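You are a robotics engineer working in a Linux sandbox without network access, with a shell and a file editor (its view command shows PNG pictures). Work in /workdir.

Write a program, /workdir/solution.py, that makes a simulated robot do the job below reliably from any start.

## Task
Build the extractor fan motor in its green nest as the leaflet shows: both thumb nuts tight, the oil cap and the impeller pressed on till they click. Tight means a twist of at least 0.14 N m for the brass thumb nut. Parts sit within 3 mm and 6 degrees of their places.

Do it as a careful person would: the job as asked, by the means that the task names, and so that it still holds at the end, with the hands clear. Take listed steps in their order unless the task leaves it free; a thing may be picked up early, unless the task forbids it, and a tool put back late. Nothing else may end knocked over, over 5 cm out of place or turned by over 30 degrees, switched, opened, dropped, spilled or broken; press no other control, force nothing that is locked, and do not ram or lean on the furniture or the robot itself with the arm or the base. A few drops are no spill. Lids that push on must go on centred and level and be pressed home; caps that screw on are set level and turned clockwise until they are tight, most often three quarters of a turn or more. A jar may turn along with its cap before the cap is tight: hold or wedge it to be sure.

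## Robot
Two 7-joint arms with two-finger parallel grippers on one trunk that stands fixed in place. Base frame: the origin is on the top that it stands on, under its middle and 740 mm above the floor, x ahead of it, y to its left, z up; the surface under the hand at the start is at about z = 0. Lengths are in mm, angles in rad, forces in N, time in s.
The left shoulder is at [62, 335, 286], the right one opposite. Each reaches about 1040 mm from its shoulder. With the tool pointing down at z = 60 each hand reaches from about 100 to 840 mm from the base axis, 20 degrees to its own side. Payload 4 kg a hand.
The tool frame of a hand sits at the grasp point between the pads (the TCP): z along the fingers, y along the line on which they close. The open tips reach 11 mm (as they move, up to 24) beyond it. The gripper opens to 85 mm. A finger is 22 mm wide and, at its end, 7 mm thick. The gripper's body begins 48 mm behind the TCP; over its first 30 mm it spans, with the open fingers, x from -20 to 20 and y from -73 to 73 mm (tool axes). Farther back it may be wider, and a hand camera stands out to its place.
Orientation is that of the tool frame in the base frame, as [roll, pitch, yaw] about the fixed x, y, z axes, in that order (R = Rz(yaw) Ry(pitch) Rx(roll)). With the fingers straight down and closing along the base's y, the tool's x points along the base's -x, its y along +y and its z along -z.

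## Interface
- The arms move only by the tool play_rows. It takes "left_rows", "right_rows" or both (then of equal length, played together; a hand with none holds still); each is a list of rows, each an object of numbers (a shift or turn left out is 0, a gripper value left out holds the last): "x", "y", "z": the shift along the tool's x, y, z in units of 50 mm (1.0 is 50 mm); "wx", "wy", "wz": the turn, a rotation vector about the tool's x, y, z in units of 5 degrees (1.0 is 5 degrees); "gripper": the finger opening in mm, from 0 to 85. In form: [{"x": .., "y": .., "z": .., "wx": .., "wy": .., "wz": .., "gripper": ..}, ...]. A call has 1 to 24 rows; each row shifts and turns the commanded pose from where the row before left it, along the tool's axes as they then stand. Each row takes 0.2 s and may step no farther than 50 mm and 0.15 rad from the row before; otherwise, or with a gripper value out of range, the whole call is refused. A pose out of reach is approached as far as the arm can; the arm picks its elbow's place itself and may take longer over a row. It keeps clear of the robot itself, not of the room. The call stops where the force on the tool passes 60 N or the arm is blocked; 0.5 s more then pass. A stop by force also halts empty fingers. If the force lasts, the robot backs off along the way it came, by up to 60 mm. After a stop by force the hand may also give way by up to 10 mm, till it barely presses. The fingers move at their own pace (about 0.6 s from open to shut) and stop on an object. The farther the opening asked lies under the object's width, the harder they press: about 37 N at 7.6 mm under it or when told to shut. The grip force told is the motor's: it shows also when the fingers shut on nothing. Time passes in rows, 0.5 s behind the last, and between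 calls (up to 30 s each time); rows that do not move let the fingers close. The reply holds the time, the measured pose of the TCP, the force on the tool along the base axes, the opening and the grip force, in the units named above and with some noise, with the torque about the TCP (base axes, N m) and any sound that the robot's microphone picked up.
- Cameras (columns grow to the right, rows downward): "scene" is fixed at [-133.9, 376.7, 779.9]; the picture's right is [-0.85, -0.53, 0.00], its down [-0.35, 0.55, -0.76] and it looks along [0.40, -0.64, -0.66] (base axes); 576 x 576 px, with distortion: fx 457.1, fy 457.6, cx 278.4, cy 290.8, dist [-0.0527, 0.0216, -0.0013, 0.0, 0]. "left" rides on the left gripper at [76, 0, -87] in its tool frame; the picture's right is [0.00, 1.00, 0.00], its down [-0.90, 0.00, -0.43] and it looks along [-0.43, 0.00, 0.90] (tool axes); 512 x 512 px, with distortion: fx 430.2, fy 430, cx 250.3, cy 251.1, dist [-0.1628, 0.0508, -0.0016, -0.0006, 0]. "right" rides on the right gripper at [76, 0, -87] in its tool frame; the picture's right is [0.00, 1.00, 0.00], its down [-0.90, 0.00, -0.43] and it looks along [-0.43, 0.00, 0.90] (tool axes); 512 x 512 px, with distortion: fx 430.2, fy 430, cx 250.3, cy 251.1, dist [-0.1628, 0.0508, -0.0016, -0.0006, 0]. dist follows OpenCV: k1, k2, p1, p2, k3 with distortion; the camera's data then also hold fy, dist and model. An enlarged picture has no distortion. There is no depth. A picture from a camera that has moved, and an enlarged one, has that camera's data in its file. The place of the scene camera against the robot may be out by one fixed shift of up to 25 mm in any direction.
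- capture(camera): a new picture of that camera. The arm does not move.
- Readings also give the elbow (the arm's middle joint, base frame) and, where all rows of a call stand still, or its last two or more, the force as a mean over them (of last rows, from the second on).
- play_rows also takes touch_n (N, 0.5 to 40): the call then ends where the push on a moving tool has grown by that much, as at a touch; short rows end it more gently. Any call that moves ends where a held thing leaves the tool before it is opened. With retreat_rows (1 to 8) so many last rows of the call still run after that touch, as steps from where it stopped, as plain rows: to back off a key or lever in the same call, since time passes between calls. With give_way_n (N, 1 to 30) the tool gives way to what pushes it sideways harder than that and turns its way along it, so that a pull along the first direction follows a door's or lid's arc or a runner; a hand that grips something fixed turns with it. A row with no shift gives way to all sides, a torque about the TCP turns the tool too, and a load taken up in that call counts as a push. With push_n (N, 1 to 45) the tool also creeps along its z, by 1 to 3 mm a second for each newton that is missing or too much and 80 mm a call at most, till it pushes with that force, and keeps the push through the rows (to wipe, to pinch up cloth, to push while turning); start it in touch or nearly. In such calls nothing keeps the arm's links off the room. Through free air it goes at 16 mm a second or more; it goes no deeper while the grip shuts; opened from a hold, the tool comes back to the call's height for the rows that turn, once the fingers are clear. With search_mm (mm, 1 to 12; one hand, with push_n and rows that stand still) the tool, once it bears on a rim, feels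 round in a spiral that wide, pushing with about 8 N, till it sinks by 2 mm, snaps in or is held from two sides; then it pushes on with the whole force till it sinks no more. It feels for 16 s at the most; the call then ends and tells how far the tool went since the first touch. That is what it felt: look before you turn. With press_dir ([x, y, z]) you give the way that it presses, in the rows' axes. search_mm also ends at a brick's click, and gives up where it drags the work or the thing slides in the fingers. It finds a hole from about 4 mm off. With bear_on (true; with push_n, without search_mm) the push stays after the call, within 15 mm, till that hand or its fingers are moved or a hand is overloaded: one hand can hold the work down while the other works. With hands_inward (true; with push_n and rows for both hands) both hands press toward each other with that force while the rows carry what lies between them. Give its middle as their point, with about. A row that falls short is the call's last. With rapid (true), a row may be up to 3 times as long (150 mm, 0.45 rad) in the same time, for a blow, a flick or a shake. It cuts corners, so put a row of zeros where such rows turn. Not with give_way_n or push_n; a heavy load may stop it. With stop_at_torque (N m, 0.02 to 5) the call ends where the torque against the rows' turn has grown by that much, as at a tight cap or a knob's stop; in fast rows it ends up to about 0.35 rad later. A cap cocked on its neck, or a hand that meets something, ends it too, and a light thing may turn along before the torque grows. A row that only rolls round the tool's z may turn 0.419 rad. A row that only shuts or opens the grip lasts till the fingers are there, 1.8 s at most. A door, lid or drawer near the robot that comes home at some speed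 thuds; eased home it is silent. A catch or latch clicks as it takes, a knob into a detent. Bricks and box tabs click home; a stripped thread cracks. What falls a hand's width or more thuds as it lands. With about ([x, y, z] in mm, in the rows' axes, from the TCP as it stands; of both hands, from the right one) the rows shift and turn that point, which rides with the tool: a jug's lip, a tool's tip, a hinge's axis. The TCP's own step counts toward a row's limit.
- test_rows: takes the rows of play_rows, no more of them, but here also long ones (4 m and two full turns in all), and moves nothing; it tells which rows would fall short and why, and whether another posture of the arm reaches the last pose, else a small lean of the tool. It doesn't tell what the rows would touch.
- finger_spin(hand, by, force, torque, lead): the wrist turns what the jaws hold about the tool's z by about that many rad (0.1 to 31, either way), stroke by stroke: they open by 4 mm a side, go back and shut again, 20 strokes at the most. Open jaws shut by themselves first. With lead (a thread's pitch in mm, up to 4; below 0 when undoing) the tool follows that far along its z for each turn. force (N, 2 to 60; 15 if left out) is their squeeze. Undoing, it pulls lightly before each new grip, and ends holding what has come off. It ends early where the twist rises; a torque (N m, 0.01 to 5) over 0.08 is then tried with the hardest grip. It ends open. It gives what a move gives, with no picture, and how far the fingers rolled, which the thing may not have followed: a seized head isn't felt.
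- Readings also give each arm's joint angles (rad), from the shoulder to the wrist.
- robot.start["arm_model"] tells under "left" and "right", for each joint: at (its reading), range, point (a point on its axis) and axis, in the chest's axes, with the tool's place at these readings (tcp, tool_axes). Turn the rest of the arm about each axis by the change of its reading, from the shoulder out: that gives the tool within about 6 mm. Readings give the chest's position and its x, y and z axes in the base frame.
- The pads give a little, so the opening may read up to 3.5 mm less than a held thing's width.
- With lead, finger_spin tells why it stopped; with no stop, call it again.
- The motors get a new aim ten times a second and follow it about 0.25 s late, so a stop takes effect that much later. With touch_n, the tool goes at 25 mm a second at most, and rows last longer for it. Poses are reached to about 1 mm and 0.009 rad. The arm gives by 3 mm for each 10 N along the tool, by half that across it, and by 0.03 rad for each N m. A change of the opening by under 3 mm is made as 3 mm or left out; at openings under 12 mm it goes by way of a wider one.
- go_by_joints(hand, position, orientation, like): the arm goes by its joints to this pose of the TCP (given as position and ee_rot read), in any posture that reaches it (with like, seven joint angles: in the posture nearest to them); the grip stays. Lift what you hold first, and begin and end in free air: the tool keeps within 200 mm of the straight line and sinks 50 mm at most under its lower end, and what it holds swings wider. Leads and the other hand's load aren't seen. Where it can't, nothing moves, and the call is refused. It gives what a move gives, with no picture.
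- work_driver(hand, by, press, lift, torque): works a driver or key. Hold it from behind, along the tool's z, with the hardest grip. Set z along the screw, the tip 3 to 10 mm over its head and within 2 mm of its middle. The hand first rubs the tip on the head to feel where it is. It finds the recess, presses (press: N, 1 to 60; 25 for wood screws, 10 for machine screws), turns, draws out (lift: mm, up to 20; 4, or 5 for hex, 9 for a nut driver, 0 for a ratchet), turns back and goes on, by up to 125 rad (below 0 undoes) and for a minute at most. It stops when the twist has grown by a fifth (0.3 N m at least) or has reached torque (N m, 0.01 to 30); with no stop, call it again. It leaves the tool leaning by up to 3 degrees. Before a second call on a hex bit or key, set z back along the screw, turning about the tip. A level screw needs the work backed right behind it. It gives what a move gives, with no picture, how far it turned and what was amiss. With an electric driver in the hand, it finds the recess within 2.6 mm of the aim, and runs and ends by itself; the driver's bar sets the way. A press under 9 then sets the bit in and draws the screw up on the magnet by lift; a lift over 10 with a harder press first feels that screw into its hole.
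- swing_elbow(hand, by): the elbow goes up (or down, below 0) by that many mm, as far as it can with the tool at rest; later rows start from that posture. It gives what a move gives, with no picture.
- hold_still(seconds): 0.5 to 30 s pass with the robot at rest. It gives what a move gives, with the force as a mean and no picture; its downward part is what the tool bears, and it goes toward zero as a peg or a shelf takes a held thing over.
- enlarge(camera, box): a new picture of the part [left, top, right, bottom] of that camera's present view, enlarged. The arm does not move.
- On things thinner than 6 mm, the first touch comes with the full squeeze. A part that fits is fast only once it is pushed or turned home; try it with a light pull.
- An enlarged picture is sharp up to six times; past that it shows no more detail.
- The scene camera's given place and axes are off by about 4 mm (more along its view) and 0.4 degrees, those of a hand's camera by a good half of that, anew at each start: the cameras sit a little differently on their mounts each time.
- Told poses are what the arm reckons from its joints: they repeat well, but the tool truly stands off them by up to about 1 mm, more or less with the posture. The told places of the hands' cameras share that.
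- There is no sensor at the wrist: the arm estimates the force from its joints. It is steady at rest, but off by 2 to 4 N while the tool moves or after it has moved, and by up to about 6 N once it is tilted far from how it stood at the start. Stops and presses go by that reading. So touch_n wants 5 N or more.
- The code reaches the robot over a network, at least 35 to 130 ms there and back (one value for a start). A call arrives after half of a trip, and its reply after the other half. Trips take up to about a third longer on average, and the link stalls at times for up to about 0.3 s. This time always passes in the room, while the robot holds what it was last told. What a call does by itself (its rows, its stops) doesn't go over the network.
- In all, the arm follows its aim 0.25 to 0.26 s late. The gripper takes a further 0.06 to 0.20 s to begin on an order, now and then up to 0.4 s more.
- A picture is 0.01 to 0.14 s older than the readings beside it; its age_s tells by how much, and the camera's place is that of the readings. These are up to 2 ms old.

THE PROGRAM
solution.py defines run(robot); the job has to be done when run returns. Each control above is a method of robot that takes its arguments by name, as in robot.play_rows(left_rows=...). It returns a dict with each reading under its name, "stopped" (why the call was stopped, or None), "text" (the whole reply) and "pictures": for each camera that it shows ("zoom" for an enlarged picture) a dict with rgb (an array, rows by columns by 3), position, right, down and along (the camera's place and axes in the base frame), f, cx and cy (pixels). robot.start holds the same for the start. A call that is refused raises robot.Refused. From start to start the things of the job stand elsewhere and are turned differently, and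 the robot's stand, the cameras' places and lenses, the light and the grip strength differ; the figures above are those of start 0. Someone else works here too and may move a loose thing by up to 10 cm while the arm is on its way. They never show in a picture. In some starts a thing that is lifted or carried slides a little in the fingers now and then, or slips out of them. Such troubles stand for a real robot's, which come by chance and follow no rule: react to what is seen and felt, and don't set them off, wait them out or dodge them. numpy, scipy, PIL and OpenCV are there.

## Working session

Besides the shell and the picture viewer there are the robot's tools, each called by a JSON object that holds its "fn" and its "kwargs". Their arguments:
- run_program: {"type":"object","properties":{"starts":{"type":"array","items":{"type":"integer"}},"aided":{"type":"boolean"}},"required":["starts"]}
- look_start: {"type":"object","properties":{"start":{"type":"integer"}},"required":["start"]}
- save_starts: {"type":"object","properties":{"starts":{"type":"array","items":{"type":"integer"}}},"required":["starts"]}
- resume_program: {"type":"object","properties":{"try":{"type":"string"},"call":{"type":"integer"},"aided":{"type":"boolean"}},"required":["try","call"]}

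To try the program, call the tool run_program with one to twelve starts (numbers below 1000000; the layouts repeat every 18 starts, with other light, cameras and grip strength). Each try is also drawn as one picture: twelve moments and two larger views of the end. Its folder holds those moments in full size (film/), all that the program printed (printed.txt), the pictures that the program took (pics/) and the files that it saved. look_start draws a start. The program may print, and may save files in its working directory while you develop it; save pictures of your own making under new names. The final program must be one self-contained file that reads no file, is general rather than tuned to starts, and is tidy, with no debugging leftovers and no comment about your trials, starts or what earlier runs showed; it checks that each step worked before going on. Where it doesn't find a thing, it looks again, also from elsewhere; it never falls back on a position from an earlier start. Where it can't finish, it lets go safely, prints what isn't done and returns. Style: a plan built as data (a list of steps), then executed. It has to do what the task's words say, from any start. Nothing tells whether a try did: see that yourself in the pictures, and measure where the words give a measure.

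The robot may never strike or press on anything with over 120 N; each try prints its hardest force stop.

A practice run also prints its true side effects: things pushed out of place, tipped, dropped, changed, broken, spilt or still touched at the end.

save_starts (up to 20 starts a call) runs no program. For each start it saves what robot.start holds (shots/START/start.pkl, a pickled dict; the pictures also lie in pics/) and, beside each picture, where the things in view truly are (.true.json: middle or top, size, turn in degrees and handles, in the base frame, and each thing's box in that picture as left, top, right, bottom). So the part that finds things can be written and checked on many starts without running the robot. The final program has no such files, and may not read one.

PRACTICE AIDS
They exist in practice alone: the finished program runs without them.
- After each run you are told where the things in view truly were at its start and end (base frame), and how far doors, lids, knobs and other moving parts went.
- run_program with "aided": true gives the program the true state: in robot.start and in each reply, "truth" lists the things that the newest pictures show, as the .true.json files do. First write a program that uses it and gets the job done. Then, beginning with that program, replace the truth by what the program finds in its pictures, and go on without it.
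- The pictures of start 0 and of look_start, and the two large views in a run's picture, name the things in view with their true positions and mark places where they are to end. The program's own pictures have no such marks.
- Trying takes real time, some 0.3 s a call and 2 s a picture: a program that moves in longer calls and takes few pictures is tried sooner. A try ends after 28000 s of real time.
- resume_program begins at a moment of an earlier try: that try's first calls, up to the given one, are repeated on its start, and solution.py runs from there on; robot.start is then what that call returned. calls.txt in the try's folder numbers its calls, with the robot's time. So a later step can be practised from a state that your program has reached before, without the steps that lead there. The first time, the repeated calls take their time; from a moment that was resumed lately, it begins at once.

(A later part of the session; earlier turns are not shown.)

```bash
cd /workdir; cat src/00_head.py src/10_geometry.py src/20_parts.py src/40_arm.py
```

```text
"""Builds the extractor fan motor in its green nest, step by step as the leaflet shows."""
import itertools
import math
from contextlib import suppress
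from dataclasses import dataclass
from functools import cached_property, lru_cache

import cv2
import numpy as np
from scipy.spatial import KDTree
from scipy.spatial.transform import Rotation


# ---------------------------------------------------------------- geometry

UP = np.array([0.0, 0.0, 1.0])


def unit(v):
    v = np.asarray(v, float)
    return v / np.maximum(np.linalg.norm(v, axis=-1, keepdims=True), 1e-9)


def apart(a, b):
    """The distance between two places, as seen from above."""
    return math.hypot(a[0] - b[0], a[1] - b[1])


def turn(vector):
    return Rotation.from_rotvec(vector).as_matrix()


def turn_of(matrix):
    return Rotation.from_matrix(matrix).as_rotvec()


def about_y(angle):
    c, s = math.cos(angle), math.sin(angle)
    return np.array([[c, 0, s], [0, 1, 0], [-s, 0, c]])


def about_z(angle):
    c, s = math.cos(angle), math.sin(angle)
    return np.array([[c, -s, 0], [s, c, 0], [0, 0, 1]])


def swing(a, b):
    """The shortest turn that takes direction a to direction b."""
    axis = np.cross(a, b)
    if np.linalg.norm(axis) < 1e-6 and np.dot(a, b) < 0:
        axis = np.cross(a, [1.0, 0.3, 0.1])
    return turn(unit(axis) * math.acos(np.clip(np.dot(a, b), -1, 1)))


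def all_round(count):
    """Directions spread evenly over the sphere."""
    z, angle = np.linspace(1, -1, count), np.arange(count) * math.pi * (3 - math.sqrt(5))
    return np.column_stack([np.sqrt(1 - z * z) * np.cos(angle), np.sqrt(1 - z * z) * np.sin(angle), z])


class Pose:
    """A place p (mm) and axes R."""

    def __init__(self, p=(0, 0, 0), R=None):
        self.p = np.array(p, float)
        self.R = np.eye(3) if R is None else R

    def __matmul__(self, other):
        return Pose(self.R @ other.p + self.p, self.R @ other.R)

    def __call__(self, points):
        return np.asarray(points, float) @ self.R.T + self.p

    def inverse(self):
        back = np.linalg.inv(self.R)
        return Pose(-back @ self.p, back)

    def shifted(self, by):
        return Pose(self.p + by, self.R)

    def raised(self, by):
        return self.shifted(UP * by)

    @property
    def yaw(self):
        level = swing(self.R[:, 2], UP) @ self.R
        return math.atan2(level[1, 0], level[0, 0])

    @property
    def tilt(self):
        return math.acos(np.clip(self.R[2, 2], -1, 1))


def standing(x, y, z=0.0, yaw=0.0):
    return Pose((x, y, z), about_z(yaw))


# ---------------------------------------------------------------- solids

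def line_samples(a, b, pitch):
    a, b = np.array(a, float), np.array(b, float)
    n = max(1, round(np.linalg.norm(b - a) / pitch))
    share = (np.arange(n) + 0.5)[:, None] / n
    return np.hstack([a + share * (b - a), np.tile(unit(b - a), (n, 1))])


class Region:
    """A flat figure with a quick test for points well inside it."""

    def __init__(self, outline):
        self.outline = np.array(outline, float)
        self.grain = max(0.04, np.ptp(self.outline, axis=0).max() / 1500)
        self.origin = self.outline.min(0) - 3 * self.grain

    @cached_property
    def mask(self):
        corners = (self.outline - self.origin) / self.grain
        mask = np.zeros(corners.max(0).astype(int)[::-1] + 5, np.uint8)
        cv2.fillPoly(mask, [np.round(corners * 16).astype(np.int32)], 1, shift=4)
        return cv2.erode(mask, np.ones((5, 5), np.uint8)) > 0

    def holds(self, a, b):
        i = np.clip((a - self.origin[0]) / self.grain + 0.5, 0, self.mask.shape[1] - 1)
        j = np.clip((b - self.origin[1]) / self.grain + 0.5, 0, self.mask.shape[0] - 1)
        return self.mask[j.astype(int), i.astype(int)]


class Lathe:
    """A turned solid, given by its (radius, height) profile; plain lists corners that show no edge."""

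    def __init__(self, profile, x=0.0, y=0.0, plain=()):
        self.profile, self.centre, self.plain = np.array(profile, float), np.array([x, y, 0.0]), plain
        r, z = self.profile.T
        self.low = self.centre + [-r.max(), -r.max(), z.min()]
        self.high = self.centre + [r.max(), r.max(), z.max()]
        self.region = Region(np.where(self.profile[:, :1] == 0, self.profile - [1, 0], self.profile))

    def holds(self, points):
        d = points - self.centre
        return self.region.holds(np.hypot(d[:, 0], d[:, 1]), d[:, 2])

    def edges(self, pitch):
        found = []
        for k, (r, z) in enumerate(self.profile):
            if r > 0 and k not in self.plain:
                a = np.linspace(0, 2 * math.pi, max(8, round(2 * math.pi * r / pitch)), endpoint=False)
                c, s = np.cos(a), np.sin(a)
                found.append(np.column_stack([r * c, r * s, z + 0 * a, -s, c, 0 * a]) + [*self.centre, 0, 0, 0])
        return found

    def outlines(self, eye, pitch):
        """The lines along which the round walls turn away from the eye."""
        found = []
        d = eye - self.centre
        for (r, z0), (r1, z1) in zip(self.profile, self.profile[1:]):
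            if r > 0 and r == r1 and z1 > z0 and math.hypot(d[0], d[1]) > 1.2 * r:
                for side in (-1, 1):
                    a = math.atan2(d[1], d[0]) + side * math.acos(r / math.hypot(d[0], d[1]))
                    foot = self.centre + [r * math.cos(a), r * math.sin(a), 0]
                    found.append(line_samples(foot + UP * z0, foot + UP * z1, pitch))
        return found


class Roller:
    """A round bar along x, of which only the outline shows."""

    def __init__(self, half_length, y, z, radius):
        self.centre, self.radius = np.array([0.0, y, z]), radius
        self.low, self.high = (self.centre + side * np.array([half_length, radius, radius]) for side in (-1, 1))

    def holds(self, points):
        d = points - self.centre
        return (np.abs(d[:, 0]) < self.high[0]) & (np.hypot(d[:, 1], d[:, 2]) < self.radius - 0.08)

    def edges(self, pitch):
        return []

    def outlines(self, eye, pitch):
        aside = self.radius * unit(np.cross(eye - self.centre, (1, 0, 0)))
        end, middles = self.high * (1, 0, 0), (self.centre + aside, self.centre - aside)
        return [line_samples(middle - end, middle + end, pitch) for middle in middles]


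class Prism:
    """A flat outline drawn up from z0 to z1."""

    def __init__(self, outline, z0, z1, uprights=True):
        self.region, self.uprights = Region(outline), uprights
        self.low = np.append(self.region.outline.min(0), z0)
        self.high = np.append(self.region.outline.max(0), z1)

    def holds(self, points):
        between = (points[:, 2] > self.low[2] + 0.08) & (points[:, 2] < self.high[2] - 0.08)
        return between & self.region.holds(points[:, 0], points[:, 1])

    def edges(self, pitch):
        found, corners = [], self.region.outline
        for a, b in zip(corners, np.roll(corners, -1, 0)):
            found += [line_samples([*a, z], [*b, z], pitch) for z in (self.low[2], self.high[2])]
            if self.uprights:
                found.append(line_samples([*a, self.low[2]], [*a, self.high[2]], pitch))
        return found

    def outlines(self, eye, pitch):
        return []


def box(x0, x1, y0, y1, z0, z1, uprights=True):
    return Prism([(x0, y0), (x1, y0), (x1, y1), (x0, y1)], z0, z1, uprights)


def mirrored(half):
    """A whole outline from its half at x > 0."""
    return list(half) + [(-x, y) for x, y in half[::-1]]


class Shape:
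    """Solids less hollows. It knows which of its edges an eye can see.

    lines are further edges; cores are solids that hide things but show no edges; screens hide other things only.
    """

    def __init__(self, solids, hollows=(), lines=(), cores=(), screens=(), pitch=1.0):
        self.solids, self.hollows, self.lines, self.pitch = list(solids), list(hollows), lines, pitch
        self.bulk = self.solids + list(cores)
        ends = np.reshape(lines, (-1, 3))
        self.low = np.vstack([s.low for s in self.bulk] + [ends]).min(0)
        self.high = np.vstack([s.high for s in self.bulk] + [ends]).max(0)
        self.middle = (self.low + self.high) / 2
        self.cover = Shape(self.bulk + list(screens)) if screens else self

    def holds(self, points):
        inside = np.zeros(len(points), bool)
        for solid in self.bulk:
            inside |= solid.holds(points)
        for hollow in self.hollows:
            inside &= ~hollow.holds(points)
        return inside

    @property
    def block(self):
        """Its bounds as (x0, x1, y0, y1, z0, z1)."""
        return np.column_stack([self.low, self.high]).ravel()

    @cached_property
    def edges(self):
        found = [e for s in self.solids + self.hollows for e in s.edges(self.pitch)]
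        return np.vstack(found + [line_samples(a, b, self.pitch) for a, b in self.lines])

    @cached_property
    def lumps(self):
        """Point sets whose convex hulls make up the shape, roughly."""
        lumps = [np.vstack(edges)[:, :3] for solid in self.bulk if (edges := solid.edges(3.0))]
        return lumps + ([np.reshape(self.lines, (-1, 3))] if self.lines else [])

    @cached_property
    def cloud(self):
        """Points on the edges and through the inside, for keeping clear of the shape."""
        inner = [np.stack(np.meshgrid(*(np.linspace(a + 0.2, b - 0.2, 1 + math.ceil((b - a) / 6))
                                        for a, b in zip(s.low, s.high))), -1).reshape(-1, 3) for s in self.bulk]
        grid = np.vstack(inner)
        points = np.vstack([grid[self.holds(grid)], self.samples(np.array([1e3, 0, 0]))[:, :3]])
        return points[np.unique(np.round(points / 1.8), axis=0, return_index=True)[1]]

    def samples(self, eye):
        """Rows of (point, direction) on the edges and outlines, hidden ones too."""
        return np.vstack([self.edges] + [e for s in self.solids for e in s.outlines(eye, self.pitch)])

    def showing(self, eye):
        """The samples that the shape itself does not hide."""
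        samples = self.samples(eye)
        return samples[~self.hides(samples[:, :3], eye) & ~self.holds(samples[:, :3])]

    def hides(self, points, eye):
        rays = eye - points
        length = np.linalg.norm(rays, axis=1)
        rays = rays / length[:, None] + 1e-9
        hidden = np.zeros(len(points), bool)
        for solid in self.bulk:
            a, b = (solid.low - points) / rays, (solid.high - points) / rays
            enter = np.maximum(np.minimum(a, b).max(1), 0.3)
            leave = np.minimum(np.maximum(a, b).min(1), length)
            hit = np.flatnonzero((leave > enter) & ~hidden)
            if len(hit):
                steps = np.linspace(0.01, 0.98, 14) ** 1.5
                t = enter[hit, None] + steps * (leave - enter)[hit, None]
                probes = (points[hit, None] + t[..., None] * rays[hit, None]).reshape(-1, 3)
                inside = solid.holds(probes)
                for hollow in self.hollows:
                    inside &= ~hollow.holds(probes)
                hidden[hit] = inside.reshape(len(hit), -1).any(1)
        return hidden


# ---------------------------------------------------------------- the parts
# Each part's origin lies at its foot, on its axis. The nest's x runs along the studs, its y toward the posts.

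STUD_X, STUD_TOP, SHAFT_TOP = 32.0, 71.0, 95.0


def nest_shape():
    solids = [box(-67.75, 67.75, -34.8, 59.65, 1.2, 8, uprights=False)]
    pocket = [(22.3, -15.25), (46.1, -15.25), (46.1, 15.25), (22.3, 15.25),
              (22.3, 9.5), (41, 9.5), (41, -9.5), (22.3, -9.5)]
    bolt = [(4.4 * math.sin(k * math.pi / 3), 4.4 * math.cos(k * math.pi / 3)) for k in range(6)]
    for side in (-1, 1):
        solids.append(Lathe([(0, 10), (4.95, 10), (4.95, 34.7), (0, 34.7)], side * 33, 36, plain=(1,)))
        solids.append(Prism([(side * x, y) for x, y in pocket], 10, 17.5))
        solids += [Prism(np.add(bolt, (side * 58, y)), 10, 12.5) for y in (-25, 50)]
    return Shape(solids, pitch=1.8)


def bracket_shape():
    solids = [Lathe([(6.4, 3), (8.85, 3), (8.85, 11.8), (7.3, 11.8), (6.4, 10.7)])]
    stud = [(0, 25.9), (2.4, 25.9), (2.4, 69.6), (1.5, STUD_TOP), (0, STUD_TOP)]
    for side in (-1, 1):
        solids += [box(side * 8.6, side * 39.85, -8.8, 8.8, 0.1, 9, uprights=False),
                   Lathe([(0, 9), (6.92, 9), (6.92, 24.9), (6.23, 25.9), (0, 25.9)], side * STUD_X),
                   Lathe(stud, side * STUD_X, plain=(2,))]
    return Shape(solids, cores=[box(-9, 9, -8.8, 8.8, 0, 3)], pitch=1.2)


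def core_shape():
    half = [(36.3, -20), (39, -17), (39, 42.6), (36.3, 45), (21, 45),
            (21, 40), (27, 40), (27, 30), (21, 30), (21, 20)]
    holes = [Lathe([(0, -0.4), (r, -0.4), (r, 0), (r, 16), (r, 16.4), (0, 16.4)], x, plain=(1, 4))
             for r, x in ((14.5, 0), (2.83, STUD_X), (2.83, -STUD_X))]
    return Shape([Prism(mirrored(half), 0, 16)], holes, pitch=1.5)


def coil_shape():
    solids = [Roller(14, y, z, 4) for y in (-7.7, 7.7) for z in (6.4, 27.8)]
    for side in (-1, 1):
        solids += [box(side * 18.26, side * 20.12, -12.6, 12.6, 0.3, 33.8),
                   box(side * 20.12, side * 26.27, -4.25, 4.25, 9.8, 23.2),
                   box(side * 17.95, side * 18.9, 15, 24.7, 14.5, 19, uprights=False)]
    return Shape(solids, cores=[box(-17, 17, -11, 11, 6, 28), box(-17, 17, -8, 8, 3, 31)], pitch=1.2)


def rotor_shape():
    return Shape([Lathe([(0, 0), (2, 0), (3, 1), (3, 17), (0, 17)], plain=(1, 3)),
                  Lathe([(0, 17), (11.5, 17), (13.05, 18.3), (13.05, 20), (13.95, 20), (13.95, 36), (13.05, 36),
                         (13.05, 37.7), (11.5, 39), (0, 39)], plain=(3, 6)),
                  Lathe([(0, 39), (3, 39), (3, 94), (2, SHAFT_TOP), (0, SHAFT_TOP)])])


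def bridge_shape():
    solids = [Lathe([(6.4, 14), (11.82, 14), (11.82, 27), (7.32, 27), (6.4, 26)])]
    for side in (-1, 1):
        solids += [Lathe([(2.95, 0), (7.9, 0), (7.9, 19), (2.95, 19)], side * STUD_X),
                   box(side * 9, side * 28, -6.55, 6.55, 11.8, 18.6, uprights=False)]
    return Shape(solids)


def impeller_shape():
    blade = np.array([(7.3, -3.5, 1.6), (22.1, -10.5, 1.6), (32.1, -14.2, 1.9), (41.15, -9, 4.1), (42.2, 0, 6.5),
                      (40.95, 10, 9.1), (32.7, 14.5, 11), (24.3, 12.4, 11.5), (7.2, 3.75, 11.2)])
    blades = [blade @ about_z(k * 2 * math.pi / 5).T for k in range(5)]
    hub = Lathe([(0, 0), (9, 0), (9, 12.7), (9, 22.4), (7.5, 24), (0, 24)], plain=(1,))
    return Shape([hub], lines=[pair for b in blades for pair in zip(b, b[1:])],
                 screens=[Prism(b[:, :2], 2, 11) for b in blades])


def ring_shape(*profile, plain=()):
    return Shape([Lathe(profile, plain=plain)], pitch=0.7)


@dataclass(eq=False)
class Grip:
    """Pads close on a width round point, along across (None: any way square to the axis); tips go bite beyond it."""
    point: tuple
    width: float
    bite: float
    across: tuple = None
    soft: bool = False
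< truncated lines 376-421 >
...(0, 0, 1)

NEST = Kind('nest', nest_shape(), 1, Tint((135, 180), (0.12, 0.7), (-1, 0)))
BLOCK = Kind('rotor block', Shape([box(-25, 25, -25, 25, 0, 20)], pitch=1.5), 4,
             Tint((35, 62), (0.2, 0.6), (-0.7, 0.1)))
BRACKET = Kind('studded bracket', bracket_shape(), 2, GREY,
               grips=(Grip((0, 0, 6), 17.9, 4, Y), Grip((STUD_X, 0, 19), 13.9, 6), Grip((-STUD_X, 0, 19), 13.9, 6),
                      Grip((0, 0, 5), 79.8, 3.5, X)),
               rests=(0, 1.68))
CORE = Kind('stator core', core_shape(), 1, GREY,
            grips=(Grip((0, 0, 9), 40, 6, Y), Grip((0, 10, 9), 78, 6, X), Grip((0, 5, 8), 16, 8, Z)))
COIL = Kind('field coil', coil_shape(), 1, Tint((-160, -85), (0.16, 1.1), (-1.3, 0.2)),
            grips=(Grip((0, 0, 29), 40.1, 4.8, X), Grip((0, 0, 17), 52.5, 5, X), Grip((0, 0, 20), 23.6, 8, Y),
                   Grip((0, 0, 17), 30, 6, Z)),
            rests=(0, SIDE), brass=[(x, y, 18) for x in (-18.5, 18.5) for y in (19, 21, 23)])
ROTOR = Kind('rotor', rotor_shape(), 0, GREY, grips=(Grip((0, 0, 62), 6, 10), Grip((0, 0, 28), 28, 6)), rests=(SIDE,))
BRIDGE = Kind('bridge bracket', bridge_shape(), 2, GREY,
              grips=(Grip((0, 0, 21.5), 23.6, 5.5), Grip((0, 0, 11), 79.7, 5, X), Grip((0, 0, 20.5), 13, 4, Z)),
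              rests=(0, SIDE, OVER))
IMPELLER = Kind('impeller', impeller_shape(), 5, GREY, grips=(Grip((0, 0, 18), 18, 4.5),), rests=(0, OVER))
BUSH = Kind('bronze bush',
            ring_shape((3.25, 0), (5.1, 0), (6.1, 1), (6.1, 9.1), (9, 9.1), (9, 16.65), (8.73, 17), (4.46, 17),
                       (3.25, 15.8)),
            0, Tint((35, 64), (0.25, 1), (-0.9, 0.5)),
            grips=(Grip((0, 0, 13.4), 17.9, 3.0), Grip((0, 0, 5), 12.2, 3), Grip((0, 0, 8.5), 17, 5, Z)),
            rests=(0, SIDE, 1.22, OVER), count=2)
SPACER = Kind('shaft spacer',
              ring_shape((3.35, 0), (5.75, 0), (6.02, 0.2), (6.02, 9.65), (5.75, 10), (4.17, 10), (3.35, 9.15)),
              0, Tint((-20, 22), (0.25, 1.5), (-1.8, -0.2)),
              grips=(Grip((0, 0, 6), 12, 4), Grip((0, 0, 5), 10, 4, Z)), rests=(0, SIDE))
FELT = Kind('felt ring',
            ring_shape((3.45, 0), (8.6, 0), (8.83, 0.2), (8.83, 7.55), (8.58, 8), (4.28, 8), (3.45, 7.1)),
            0, Tint((40, 125), (0.03, 0.2), (-0.15, 0.5)),
            grips=(Grip((0, 0, 4.5), 17.6, 2.8, soft=True), Grip((0, 0, 4), 8, 5, Z, soft=True)), rests=(0, SIDE))
NUT = Kind('thumb nut',
           ring_shape((2.9, 0), (6, 0), (6, 8), (10.06, 8.2), (10.06, 19), (9.97, 19), (9.97, 19.6), (9.71, 20),
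                      (3.15, 20), (2.9, 19.5), plain=(4, 5)),
           0, Tint((64, 98), (0.22, 1.1), (-0.7, 0.7)),
           grips=(Grip((0, 0, 15), 20, 4.5), Grip((0, 0, 4), 12, 3), Grip((0, 0, 10), 20, 5, Z)),
           rests=(0, SIDE, OVER), count=2)
CAP = Kind('oil cap',
           ring_shape((9.3, 0), (12.5, 0), (12.5, 18.7), (12.24, 19), (3.95, 19), (3.7, 18.7), (3.7, 17.3),
                      (9.3, 17.3)),
           0, Tint((-180, 180), (0, 0.13), (-1.8, -0.4)),
           grips=(Grip((0, 0, 12.5), 24.8, 5.5), Grip((0, 0, 9.5), 19, 6, Z)), rests=(0, SIDE, OVER))
SHAFT_END = Shape([Lathe([(0, 80), (3, 80), (3, 94), (2, SHAFT_TOP), (0, SHAFT_TOP)], plain=(1,))], pitch=0.3)
KINDS = (NEST, BLOCK, CORE, IMPELLER, COIL, BRACKET, BRIDGE, ROTOR, CAP, NUT, BUSH, FELT, SPACER)


# ---------------------------------------------------------------- the gripper, in tool axes
# Blocks are (x0, x1, y0, y1, z0, z1).

BODY = [(-20, 20, -45, 45, -78, -48), (-53, 100, -40, 40, -120, -76), (-48, 86, -48, 48, -175, -120),
        (-50, 50, -60, 60, -360, -175)]


def tip_reach(opening):
    """How far the finger tips stand out beyond the TCP."""
    return 24.3 - 57.15 + math.sqrt(57.15 ** 2 - (opening / 2 - 5.9) ** 2)


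def finger_blocks(narrow, wide):
    """The room that the pads, their backs, the knuckles and the links take between two openings."""
    a, b, far, near = narrow / 2, wide / 2, tip_reach(narrow), tip_reach(wide)
    one = [(-11, 11, a, b + 7, near - 37.5, far), (-8, 8, a + 6, b + 13.5, near - 45, far - 6.5),
           (-17.5, 17.5, a, b + 18, near - 56, far - 39), (-13.5, 13.5, a + 14, b + 33, near - 62, far - 43),
           (-20, 20, min(a, 8), max(b + 33, 62), -80, far - 56)]
    return one + [(x0, x1, -y1, -y0, z0, z1) for x0, x1, y0, y1, z0, z1 in one]


@lru_cache(maxsize=32)
def fingers_shape(opening):
    grown = np.array(finger_blocks(opening, opening)) + 0.5 * np.array([-1, 1, -1, 1, -1, 1])
    return Shape([box(*block) for block in grown])


def pads_shape(opening):
    """The edges of the two pads that the hand's own camera sees."""
    tip, lines = tip_reach(opening), []
    for side in (-1, 1):
        face, seam, back = (side * (opening / 2 + d) for d in (0.2, 1.75, 6.87))
        root = tip - 37.55
        lines += [((11, back, root + 1), (11, back, tip - 5)), ((11, seam, root + 1), (11, seam, tip - 5)),
                  ((11, seam, root), (11, back, root)), ((10, seam, root), (7, seam, root)),
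                  ((-11, face, tip - 5), (-11, face, root + 4)), ((-7, face, tip), (7, face, tip))]
    return Shape([], lines=lines, pitch=0.6)


# ---------------------------------------------------------------- an arm

FINGERS_DOWN = np.diag([1.0, -1.0, -1.0])
UPPER_ARM, FOREARM, HAND = 420.8, 314.3, 309.5
OPEN = 85.0


class Trouble(Exception):
    """Something went otherwise than planned."""


class Arm:
    """Moves one arm and takes the pictures of its camera. tool is its measured pose, aim the commanded one."""

    def __init__(self, robot, side):
        self.robot, self.side, start = robot, side, robot.start
        self.outward = 1 if side == 'left' else -1
        self.shoulder = np.add(start['chest position'], [*start['arm_model'][side]['point'][0][:2], 0])
        self.heard = ''
        self.read(start)
        self.aim, self.mount = self.tool, Pose()
        self.lens = View(start['pictures'][side])
        self.lens.camera = self.tool.inverse() @ self.lens.camera

    def read(self, reply):
        position, angles, self.width, self.joints = (
            reply[f'{self.side}_{name}'] for name in ('position', 'ee_rot', 'grip_width', 'joint angles'))
        self.heard += str(reply.get('heard', ''))
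        self.tool = Pose(position, Rotation.from_euler('xyz', angles).as_matrix())
        return reply

    def send(self, control, **arguments):
        try:
            return getattr(self.robot, control)(**arguments)
        except self.robot.Refused as refusal:
            raise Trouble(f'{control} was refused: {refusal}') from None

    def call(self, control, **arguments):
        """Runs one of the robot's own routines with this hand."""
        reply = self.read(self.send(control, hand=self.side, **arguments))
        self.aim = self.tool
        return reply

    def play(self, rows, **options):
        return self.read(self.send('play_rows', **{f'{self.side}_rows': rows}, **options))

    def refresh(self):
        self.read(self.send('hold_still', seconds=0.5))
        self.aim = self.tool

    def follow(self, poses, stride=48.0, twist=0.145, opening=None, **options):
        """Goes through the poses in straight lines, by stride mm and twist rad a row at most."""
        rows, at = [], self.aim
        for pose in poses:
            shift, rotation = pose.p - at.p, turn_of(at.R.T @ pose.R)
            if np.linalg.norm(shift) + np.linalg.norm(rotation) < 1e-3 and pose is not poses[-1]:
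                continue
            n = max(1, math.ceil(np.linalg.norm(shift) / stride), math.ceil(np.linalg.norm(rotation) / twist))
            for k in range(n):
                steps = [*(shift @ at.R @ turn(rotation * k / n) / 50), *(np.degrees(rotation) / 5)]
                rows.append({name: float(step / n) for name, step in zip(('x', 'y', 'z', 'wx', 'wy', 'wz'), steps)})
            at = pose
        if opening is not None:
            rows[0]['gripper'] = float(min(opening, OPEN))
        if np.linalg.norm(at.p - self.aim.p) > 12 and not options:
            rows += [{}] * 2
        for first in range(0, len(rows), 24):
            reply = self.play(rows[first:first + 24], **options)
            if reply['stopped']:
                break
        off = self.tool.p - at.p
        trust = 1.0 if reply['stopped'] or np.linalg.norm(off) > 1.2 else 0.55
        self.aim = Pose(at.p + trust * off, at.R @ turn(trust * turn_of(at.R.T @ self.tool.R)))
        return reply

    def go(self, *poses, **options):
        """A move through free air, which has to arrive."""
        for way, allowed in ((poses, 1.5), (poses[-1:], 3.0)):
            reply = self.follow(way, **options)
            if reply['stopped']:
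                raise Trouble(f'the {self.side} arm was stopped: {reply["stopped"]}')
            miss = self.tool.inverse() @ poses[-1]
            miss = max(np.linalg.norm(miss.p), 120 * np.linalg.norm(turn_of(miss.R)))
            if miss < allowed:
                return
            if miss > 25:
                break
        raise Trouble(f'the {self.side} arm fell short of its aim')

    def push(self, force, rows=6, **options):
        """Presses straight down with that force."""
        reply = self.play([{}] * rows, push_n=force, press_dir=[float(c) for c in -self.tool.R[2]], **options)
        self.aim = self.tool
        return reply

    def roll(self, by, opening=None):
        """Sets the fingers, if asked, and then turns the tool about its own axis."""
        n = math.ceil(abs(by) / 0.41) or 1
        fingers = [] if opening is None else [{'gripper': float(opening)}]
        reply = self.play(fingers + [{'wz': math.degrees(by / n) / 5}] * n)
        self.aim = self.tool
        if reply['stopped']:
            raise Trouble(f'the {self.side} arm was stopped: {reply["stopped"]}')

    def set_fingers(self, opening):
        return self.play([{'gripper': float(np.clip(opening, 0, OPEN))}])

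    def posture(self, tool):
        """Bearing and distance of the wrist from the shoulder, height of the TCP, lean (two) and spin of the tool."""
        wrist = tool.p - HAND * tool.R[:, 2] - self.shoulder
        bearing = math.atan2(wrist[1], wrist[0])
        axes = about_z(-bearing) @ tool.R
        lean = swing(-UP, axes[:, 2])
        across = lean.T @ axes[:, 0]
        spin = math.atan2(across[1], across[0])
        return np.array([bearing, math.hypot(*wrist[:2]), tool.p[2], *turn_of(lean)[:2], spin])

    def tool_at(self, bearing, distance, height, lean_x=0.0, lean_y=0.0, spin=0.0):
        axes = about_z(bearing) @ turn([lean_x, lean_y, 0]) @ about_z(spin) @ FINGERS_DOWN
        x, y, _ = self.shoulder + distance * about_z(bearing)[:, 0] + HAND * axes[:, 2]
        return Pose((x, y, height), axes)

    def upright(self, place, spin=0.0):
        """The tool's pose at a place, with the fingers straight down."""
        return self.tool_at(*self.posture(Pose(place, FINGERS_DOWN))[:3], spin=spin)

    def angles(self, tool):
        """With the elbow up: the arm's bearing, the elbow's bend, the forearm's pitch and the tool's spin."""
        bearing, distance, height, _, _, spin = self.posture(tool)
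        rise = height - HAND * tool.R[2, 2] - self.shoulder[2]
        fold = (distance ** 2 + rise ** 2 - UPPER_ARM ** 2 - FOREARM ** 2) / (2 * UPPER_ARM * FOREARM)
        bend = math.acos(min(1.0, max(-1.0, fold)))
        pitch = math.atan2(distance, rise) + math.atan2(UPPER_ARM * math.sin(bend), FOREARM + UPPER_ARM * fold)
        return bearing, bend, pitch, spin

    def reaches(self, tool):
        """Whether the arm gets there with its elbow up and its joints clear of their stops."""
        bearing, bend, pitch, spin = self.angles(tool)
        if not (0.45 < bend < 2.49 and -1.3 < self.outward * bearing < 1.9 and abs(spin) < 2.6):
            return False
        along = tool.R[:, 2] @ about_z(bearing) @ about_y(pitch)
        return along[2] > math.cos(1.9) and along[0] > -0.1

    def swing_to(self, tool):
        """Goes by the joints to a pose high over the table, so that the elbow keeps up and in line."""
        bearing, bend, pitch, spin = self.angles(tool)
        like = [-self.outward * bearing, pitch - bend, 0, bend, 0, math.pi - pitch, -self.outward * spin]
        self.call('go_by_joints', position=tool.p.tolist(), like=[float(angle) for angle in like],
                  orientation=Rotation.from_matrix(tool.R).as_euler('xyz').tolist())

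    def raised_to(self, tool, height):
        """The tool at that height or, where the arm does not reach so high, as far up as it does."""
        poses = (tool.raised(z - tool.p[2]) for z in np.arange(height, tool.p[2], -10))
        return next(filter(self.reaches, poses), tool.raised(height - tool.p[2]))

    def route(self, goal, stride):
        """Poses from the present one round the shoulder to the goal, two for each row of that stride."""
        a, b = self.posture(self.aim), self.posture(goal)
        a[5] += 2 * math.pi * round((-self.outward * self.joints[6] - a[5]) / (2 * math.pi))
        fine = [self.tool_at(*(a + (b - a) * share)) for share in np.linspace(0, 1, 21)]
        rows = max(max(np.linalg.norm(q.p - p.p) / (stride - 1), np.linalg.norm(turn_of(p.R.T @ q.R)) / 0.14)
                   for p, q in zip(fine, fine[1:])) * 20
        return [self.tool_at(*(a + (b - a) * share)) for share in np.linspace(0, 1, 2 * math.ceil(rows) + 1)]

    def raise_elbow(self):
        if abs(self.joints[2]) > 0.4:
            self.call('swing_elbow', by=200.0)

    def picture(self, box):
        picture = self.send('enlarge', camera=self.side, box=[int(edge) for edge in box])['pictures']['zoom']
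        return View(picture, self.mount, [(fingers_shape(round(self.width, 1)), self.tool)])

    def look_at(self, points, border=8):
        """An enlarged picture that takes in the points."""
        camera = self.tool @ self.lens.camera @ self.mount
        pixels = self.lens.project((self.lens.camera @ camera.inverse())(points))
        low, high, full = pixels.min(0), pixels.max(0), self.lens.size[0]
        size = np.clip((high - low).max() + 2 * border, full / 5, full)
        corner = np.clip((low + high - size) / 2, 0, full - size)
        return self.picture([*corner, *(corner + size)])

    def calibrate(self):
        """Finds how the camera really sits, from where it sees the open pads; tells whether it could."""
        pads = pads_shape(self.width)
        views = [self.look_at(self.tool(pads.edges[side * pads.edges[:, 1] > 0, :3]), 20) for side in (-1, 1)]
        for view in views:
            view.covers = []
        camera = views[0].camera
        seen = best(fit(pads, self.tool.shifted(camera.R[:, 2] * depth), views, slack=5.0, tilt=0.006, spin=0.006,
                        span=8.0, pivot=self.lens.camera.p) for depth in np.arange(-12, 13, 3))
        if seen.score > 0.7:
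            self.mount = self.mount @ camera.inverse() @ self.tool @ seen.pose.inverse() @ camera
        return seen.score > 0.7
```

```bash
cd /workdir; wc -l src/*; sed -n 1,330p src/60_building.py
```

```text
   13 src/00_head.py
  281 src/10_geometry.py
  212 src/20_parts.py
  219 src/30_vision.py
  383 src/35_finding.py
  195 src/40_arm.py
  221 src/50_grasping.py
  528 src/60_building.py
 2052 total


# ---------------------------------------------------------------- the plan

@dataclass
class Step:
    """A part goes to place (mm) on the part of the step named by onto, and slides for the last entry mm of its way.

    finish is 'set', 'screw' or 'press'; lean is how far the hand may lean from the part's axis.
    """
    name: str
    kind: Kind
    onto: str
    place: tuple
    entry: float
    finish: str = 'set'
    lean: float = 0.0
    on_shaft: bool = False
    short: float = 3.0


PLAN = [
    Step('studded bracket', BRACKET, 'nest', (0, 0, 10), 8, lean=0.35),
    Step('lower bush', BUSH, 'studded bracket', (0, 0, 3), 9, lean=0.35),
    Step('stator core', CORE, 'studded bracket', (0, 0, 26), 45.5, lean=0.35),
    Step('field coil', COIL, 'stator core', (0, 35, -7), 23, lean=0.35),
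    Step('rotor', ROTOR, 'lower bush', (0, 0, 3), 36, lean=0.97),
    Step('spacer', SPACER, 'rotor', (0, 0, 39), 56, on_shaft=True),
    Step('bridge bracket', BRIDGE, 'studded bracket', (0, 0, 42), 45, lean=0.35, on_shaft=True),
    Step('first thumb nut', NUT, 'studded bracket', (STUD_X, 0, 61), 10, 'screw', short=7.3),
    Step('second thumb nut', NUT, 'studded bracket', (-STUD_X, 0, 61), 10, 'screw', short=7.3),
    Step('upper bush', BUSH, 'bridge bracket', (0, 0, 18), 41, on_shaft=True),
    Step('felt ring', FELT, 'upper bush', (0, 0, 17), 24, on_shaft=True),
    Step('oil cap', CAP, 'bridge bracket', (0, 0, 27), 32, 'press', on_shaft=True, short=5),
    Step('impeller', IMPELLER, 'rotor', (0, 0, 83), 12, 'press', on_shaft=True, short=5),
]

LOOKOUTS = [(-1.15, 225, 390), (-0.85, 470, 345), (-0.3, 470, 345), (-0.3, 225, 390),
            (0.3, 470, 345), (0.85, 470, 345), (0.5, 225, 390), (1.15, 225, 390)]
OTHER_LOOKOUTS = [(bearing, 350, 370) for bearing in (1.0, 0.55, 0.0, -0.55, -1.0)]
PARKED = {'left': (-0.2, 250, 390), 'right': (-1.1, 300, 350)}
LOOK_GAP, NEAR, ATTEMPTS = 24.0, 45.0, 8
PITCH, STROKE, SNUG_TWIST, FULL_TWIST = 0.8, 4.5, 0.2, 0.27


# ---------------------------------------------------------------- doing it

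class Builder:
    def __init__(self, robot):
        self.arms = [Arm(robot, 'right'), Arm(robot, 'left')]
        self.bench = Bench([(0, 0, 72)] + [(*arm.shoulder[:2], 52) for arm in self.arms])
        self.placed = {}
        self.active, self.hold, self.lost_at, self.drags = None, None, None, 0

    # ---- moving about

    def park(self, arm):
        self.active = None
        self.travel(arm, arm.tool_at(*PARKED[arm.side]), least=350)
        self.active = None

    def travel(self, arm, goal, opening=None, least=0.0):
        """Takes the hand to the goal over what stands on the way; with a part in it, slowly and low."""
        if self.active not in (None, arm):
            self.park(self.active)
        self.active, stride = arm, 24.0 if self.hold else 48.0
        blocks = BODY + finger_blocks(*sorted([arm.width, opening or arm.width]))
        if self.hold:
            cloud = self.hold.held(self.hold.kind.shape.cloud)
            blocks.append(np.column_stack([cloud.min(0), cloud.max(0)]).ravel())
        points = np.vstack([self.bench.heaps] + [thing.cloud for thing in self.bench.things])

        def clear_height(tool):
            tool = tool.raised(12 + self.bench.tallest_near(tool.p) - lowest(tool, blocks))
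            while clearance(tool, blocks, points) < 10 and tool.p[2] < 400:
                tool = tool.raised(8)
            return max(tool.p[2], least)

        route = arm.route(goal, stride)
        level = np.array([tool.p for tool in route])
        needed = np.array([clear_height(tool) for tool in route])
        needed[-1] = max(needed[-1], goal.p[2])
        distances = np.linalg.norm((level[:, None] - level)[..., :2], axis=2)
        heights = (needed - np.maximum(distances - stride, 0)).max(1)
        heights[0] = max(heights[0], level[0, 2])
        if not self.hold:
            heights = np.maximum(heights, level[:, 2])
        arm.go(*map(arm.raised_to, route[::2], heights[::2]), goal, opening=opening, stride=stride)
        arm.raise_elbow()

    # ---- looking around

    def look_from(self, arm, lookouts):
        views = []
        for lookout in lookouts:
            self.travel(arm, arm.tool_at(*lookout), OPEN)
            views += [arm.picture(box) for box in ([0, 5, 300, 305], [212, 5, 512, 305])]
        return views

    def calibrate(self, arm):
        """Calibrates the arm's camera, against another background if need be."""
        for lookout in (None, *LOOKOUTS[2:4], OTHER_LOOKOUTS[2]):
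            if lookout:
                self.travel(arm, arm.tool_at(*lookout), OPEN)
            if arm.calibrate():
                return
        raise Trouble(f'the {arm.side} camera does not show its fingers clearly')

    def prepare(self):
        """Calibrates the cameras and surveys the table."""
        self.park(self.arms[1])
        for arm in self.arms:
            self.calibrate(arm)
        views = []
        for lookouts in (LOOKOUTS, OTHER_LOOKOUTS):
            views += self.look_from(self.arms[0], lookouts)
            self.bench.update(views)
            if self.bench.nest:
                self.placed['nest'] = self.bench.nest
                return
        raise Trouble('the nest is not to be seen')

    def lookouts_round(self, point, *offsets):
        """An arm and its lookouts at some (sideways, outward) offsets from a point, with the camera turned alike."""
        arm = min(self.arms, key=lambda arm: max(520, apart(point, arm.shoulder)))
        x, y, _ = point - arm.shoulder
        bearing, lookouts = math.atan2(y, x), []
        for sideways, outward in offsets:
            distance = np.clip(math.hypot(x, y) + outward, 225, 500)
            aside = np.clip(arm.outward * (bearing + sideways / distance), -1.25, 1.5) * arm.outward
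            lookouts.append((aside, distance, 390 if distance < 300 else 345, 0, 0, bearing - aside))
        return arm, lookouts

    def inspect(self, kind, point):
        """Looks closely, from three sides, for a thing of that kind near a point; tells whether it is found."""
        arm, lookouts = self.lookouts_round(point, (-110, -40), (0, 90), (110, -40))
        corners = point + np.array(list(itertools.product((-1, 1), (-1, 1), (0, 0.5)))) * (NEAR + kind.size / 4)
        views = []
        for lookout in lookouts:
            self.travel(arm, arm.tool_at(*lookout), OPEN)
            views.append(arm.look_at(corners, 0))
        if self.bench.nest.views_of(views, 0.4):
            self.refit(self.bench.fixed, views, (2, 2, 1), 0.003, 0.01, span=4)
        return self.bench.identify(kind, views, point, NEAR)

    def settle_doubts(self, kind):
        for thing in [thing for thing in self.bench.loose if thing.kind is kind and thing.doubtful]:
            self.bench.loose.remove(thing)
            self.inspect(kind, thing.middle)

    def search(self, kind, near):
        """Looks for a missing thing: round where it was last, over the whole table, then closely, place by place."""
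        bench, tried = self.bench, []

        def found_at(places):
            self.settle_doubts(kind)
            for place in places:
                if bench.missing(kind) and all(np.abs(place - other)[:2].max() > 0.6 * NEAR for other in tried):
                    tried.append(place)
                    self.inspect(kind, place)
            return not bench.missing(kind)

        bench.update(self.look_from(*self.lookouts_round(near, (-60, 45), (60, 45))))
        if found_at(bench.oddities(near, new=True)[:2] + [near * (1, 1, 0)]):
            return
        bench.update(self.look_from(self.arms[0], LOOKOUTS))
        grid = [bench.nest.pose(1.6 * NEAR * np.array([i, j + 0.2, 0])) for i in range(-4, 5) for j in range(-3, 3)]
        grid.sort(key=lambda place: np.linalg.norm(place - near))
        found_at(bench.oddities(near, new=True)[:4] + grid[:1] + bench.oddities(near, new=False)[:5] + grid[1:14])

    def locate(self, kind):
        """The loose things of a kind, the one nearest to the nest first; they are looked for if none is known."""
        def known():
            return [thing for thing in self.bench.loose if thing.kind is kind]

        last = [thing.middle for thing in known()] + [self.bench.nest.middle]
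        self.settle_doubts(kind)
        if not known():
            self.search(kind, last[0])
        if not known():
            raise Trouble(f'no {kind.name} is to be seen')
        return sorted(known(), key=lambda thing: np.linalg.norm(thing.middle - self.bench.nest.middle))

    # ---- picking up

    def lose_sight(self, thing, why):
        self.bench.loose.remove(thing)
        self.lost_at = thing.middle
        raise Trouble(why)

    def see_closely(self, arm, thing):
        """The thing's pose from near by."""
        view = arm.look_at(thing.cloud, 30)
        shape, covers = thing.kind.shape, [other.body for other in self.bench.things if other is not thing]
        resting = fit(shape, thing.pose, [view], (4, 4, 1.0), 0.002, 0.1, covers, span=8)
        leaning = fit(shape, resting.pose, [view], (2, 2, 1.5), 0.15, 0.1, covers)
        seen = leaning if leaning.score > resting.score + 0.06 else resting
        if seen.score < (0.35 if Thing(thing.kind, seen.pose).has_its_colour([view]) else 0.43):
            self.lose_sight(thing, f'the {thing.kind.name} is no longer where it was')
        return seen.pose

    def pick(self, thing, hold):
        arm, tool = hold.arm, hold.tool_for(thing.pose)
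        rise = max(50.0, thing.cloud[:, 2].max() - lowest(tool, finger_blocks(hold.opening, hold.opening)) + 20)
        self.travel(arm, tool.shifted(-rise * tool.R[:, 2]), hold.opening)
        thing.pose = self.see_closely(arm, thing)
        tool = hold.tool_for(thing.pose)
        above = tool.shifted(-(rise - 10) * tool.R[:, 2])
        arm.go(above)
        arm.follow([tool], stride=5.0, touch_n=9)
        if np.linalg.norm(arm.tool.p - tool.p) > 2.5:
            arm.follow([above], stride=12.0)
            self.lose_sight(thing, f'the fingers met something on their way to the {thing.kind.name}')
        arm.set_fingers(hold.grip.shut)
        if not hold.as_planned:
            arm.set_fingers(hold.opening)
            arm.follow([above], stride=12.0)
            self.lose_sight(thing, f'the fingers did not close on the {thing.kind.name} as they should')
        self.bench.loose.remove(thing)
        self.hold, hold.tilt_at_pick = hold, thing.pose.tilt
        arm.go(arm.aim.raised(25), stride=12.0)
        self.check_grip()

    def check_grip(self):
        if not self.hold.as_planned:
            raise Trouble(f'the fingers no longer hold the {self.hold.kind.name} as they should')

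    def see_held(self):
        """Finds how the thing really sits between the fingers; it may have slid or swung there."""
        hold, arm = self.hold, self.hold.arm
        self.check_grip()
        cloud = hold.pose(hold.kind.shape.cloud)
        view = arm.look_at(np.vstack([cloud, cloud - 6 * UP]), 16)
        seen = fit([hold.squashed], hold.pose, [view], 1.5, 0.02, 0.02, span=4)
        if seen.score < 0.5 or np.linalg.norm(seen.pose.p - hold.pose.p) > 2.5:
            slid = best(fit([hold.squashed], pose, [view], 2.5, 0.06, 0.06, span=5) for pose in hold.slid_poses())
            seen = slid if slid.score > seen.score + 0.03 else seen
        if seen.score < 0.33:
            raise Trouble(f'the {hold.kind.name} is not to be seen between the fingers')
        hold.held = arm.tool.inverse() @ seen.pose

    def let_go(self):
        arm = self.active
        if self.hold:
            arm.set_fingers(max(arm.width, self.hold.grip.width) + 4)
            self.hold = None
        arm.go(arm.tool.raised(65), stride=20.0)

    def lay_down(self, pose):
        """Sets the held thing down by touch; where it can't be seen in the fingers, by touch alone."""
        hold, arm = self.hold, self.hold.arm
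        self.travel(arm, hold.tool_for(pose.raised(30)))
        with suppress(Trouble):
            self.see_held()
            arm.go(hold.tool_for(pose.raised(6)))
        if not hold.on_something:
            raise Trouble(f'the {hold.kind.name} has left the fingers')
        arm.follow([hold.tool_for(pose.raised(-1.2))], stride=2.0, touch_n=7)
        self.bench.loose.append(Thing(hold.kind, pose, doubtful=max(hold.tilt_at_pick, pose.tilt) > 0.3))
        self.bench.spent.append(pose(hold.kind.shape.middle))
        self.let_go()

    def drag(self, thing):
        """Draws a thing that the fingers can't get round away from its neighbours."""
        way = way_to_drag(thing, self.arms, self.bench, self.drags)
        self.drags += 1
        if way is None:
            raise Trouble(f'the hands cannot get at the {thing.kind.name}')
        arm, tool, shift = way
        self.travel(arm, tool.raised(45), TIP_GAP)
        before, thing.pose = thing.middle, self.see_closely(arm, thing)
        tool = tool.shifted(thing.middle - before)
        arm.go(tool.raised(8))
        thing.doubtful = True
        arm.follow([tool.raised(-4)], stride=2.0, touch_n=6)
        arm.follow([arm.aim.shifted(shift)], stride=3.0, push_n=7)
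        thing.pose = thing.pose.shifted(0.75 * shift)
        arm.go(arm.tool.raised(40), stride=12.0)

    def fetch(self, step):
        """Picks the step's part up so that it can go to its seat, by way of the table if need be; gives the seat."""
        tries = itertools.count()

        def direct(thing):
            if next(tries) > 250:
                raise Trouble(f'there is no way to bring the {step.name} to its place')
            return way_to_seat(thing, self.seat(step), step.lean, self.arms, self.bench)

        for _ in range(6):
            things = self.locate(step.kind)
            for thing in things:
                if way := direct(thing):
                    self.pick(thing, way[0])
                    return way[1]
            for moves, thing in itertools.product((1, 2, 3), things):
                if way := way_round(thing, direct, moves, self.arms, self.bench):
                    self.pick(thing, way[0])
                    self.lay_down(way[1])
                    break
            else:
                self.drag(things[0])
        raise Trouble(f'the {step.kind.name} will not lie so that it can be taken')

    # ---- building in

    def seat(self, step):
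        base = self.placed[step.onto]
        return standing(*base.pose(step.place), (base if base.kind.folds else self.bench.nest).pose.yaw)

    def held_covers(self):
        return [(self.hold.kind.shape, self.hold.pose)] if self.hold else []

    def refit(self, things, views, slack, tilt, spin, span=0.0, pivot=None, covers=()):
        """Moves some things as one to where the views show them; gives the score."""
        first = things[0].pose
        covers = [*covers, *self.held_covers(), *(other.body for other in self.bench.fixed if other not in things)]
        seen = fit([(thing.kind.shape, first.inverse() @ thing.pose) for thing in things], first, views,
                   slack, tilt, spin, covers, span, pivot)
        if seen.score > 0.25:
            for thing in things:
                thing.pose = seen.pose @ first.inverse() @ thing.pose
        return seen.score

    def see_assembly(self, arm, covers=()):
        """Corrects where the nest and all in it stand, as this arm reckons from where it is now."""
        bench = self.bench
        view = arm.look_at(np.vstack([thing.cloud for thing in bench.fixed]))
        if self.refit(bench.fixed, [view], (2, 2, 1), 0.003, 0.01, span=4, covers=covers) <= 0.25:
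            raise Trouble('the nest is not clearly to be seen')
        if bench.built:
```

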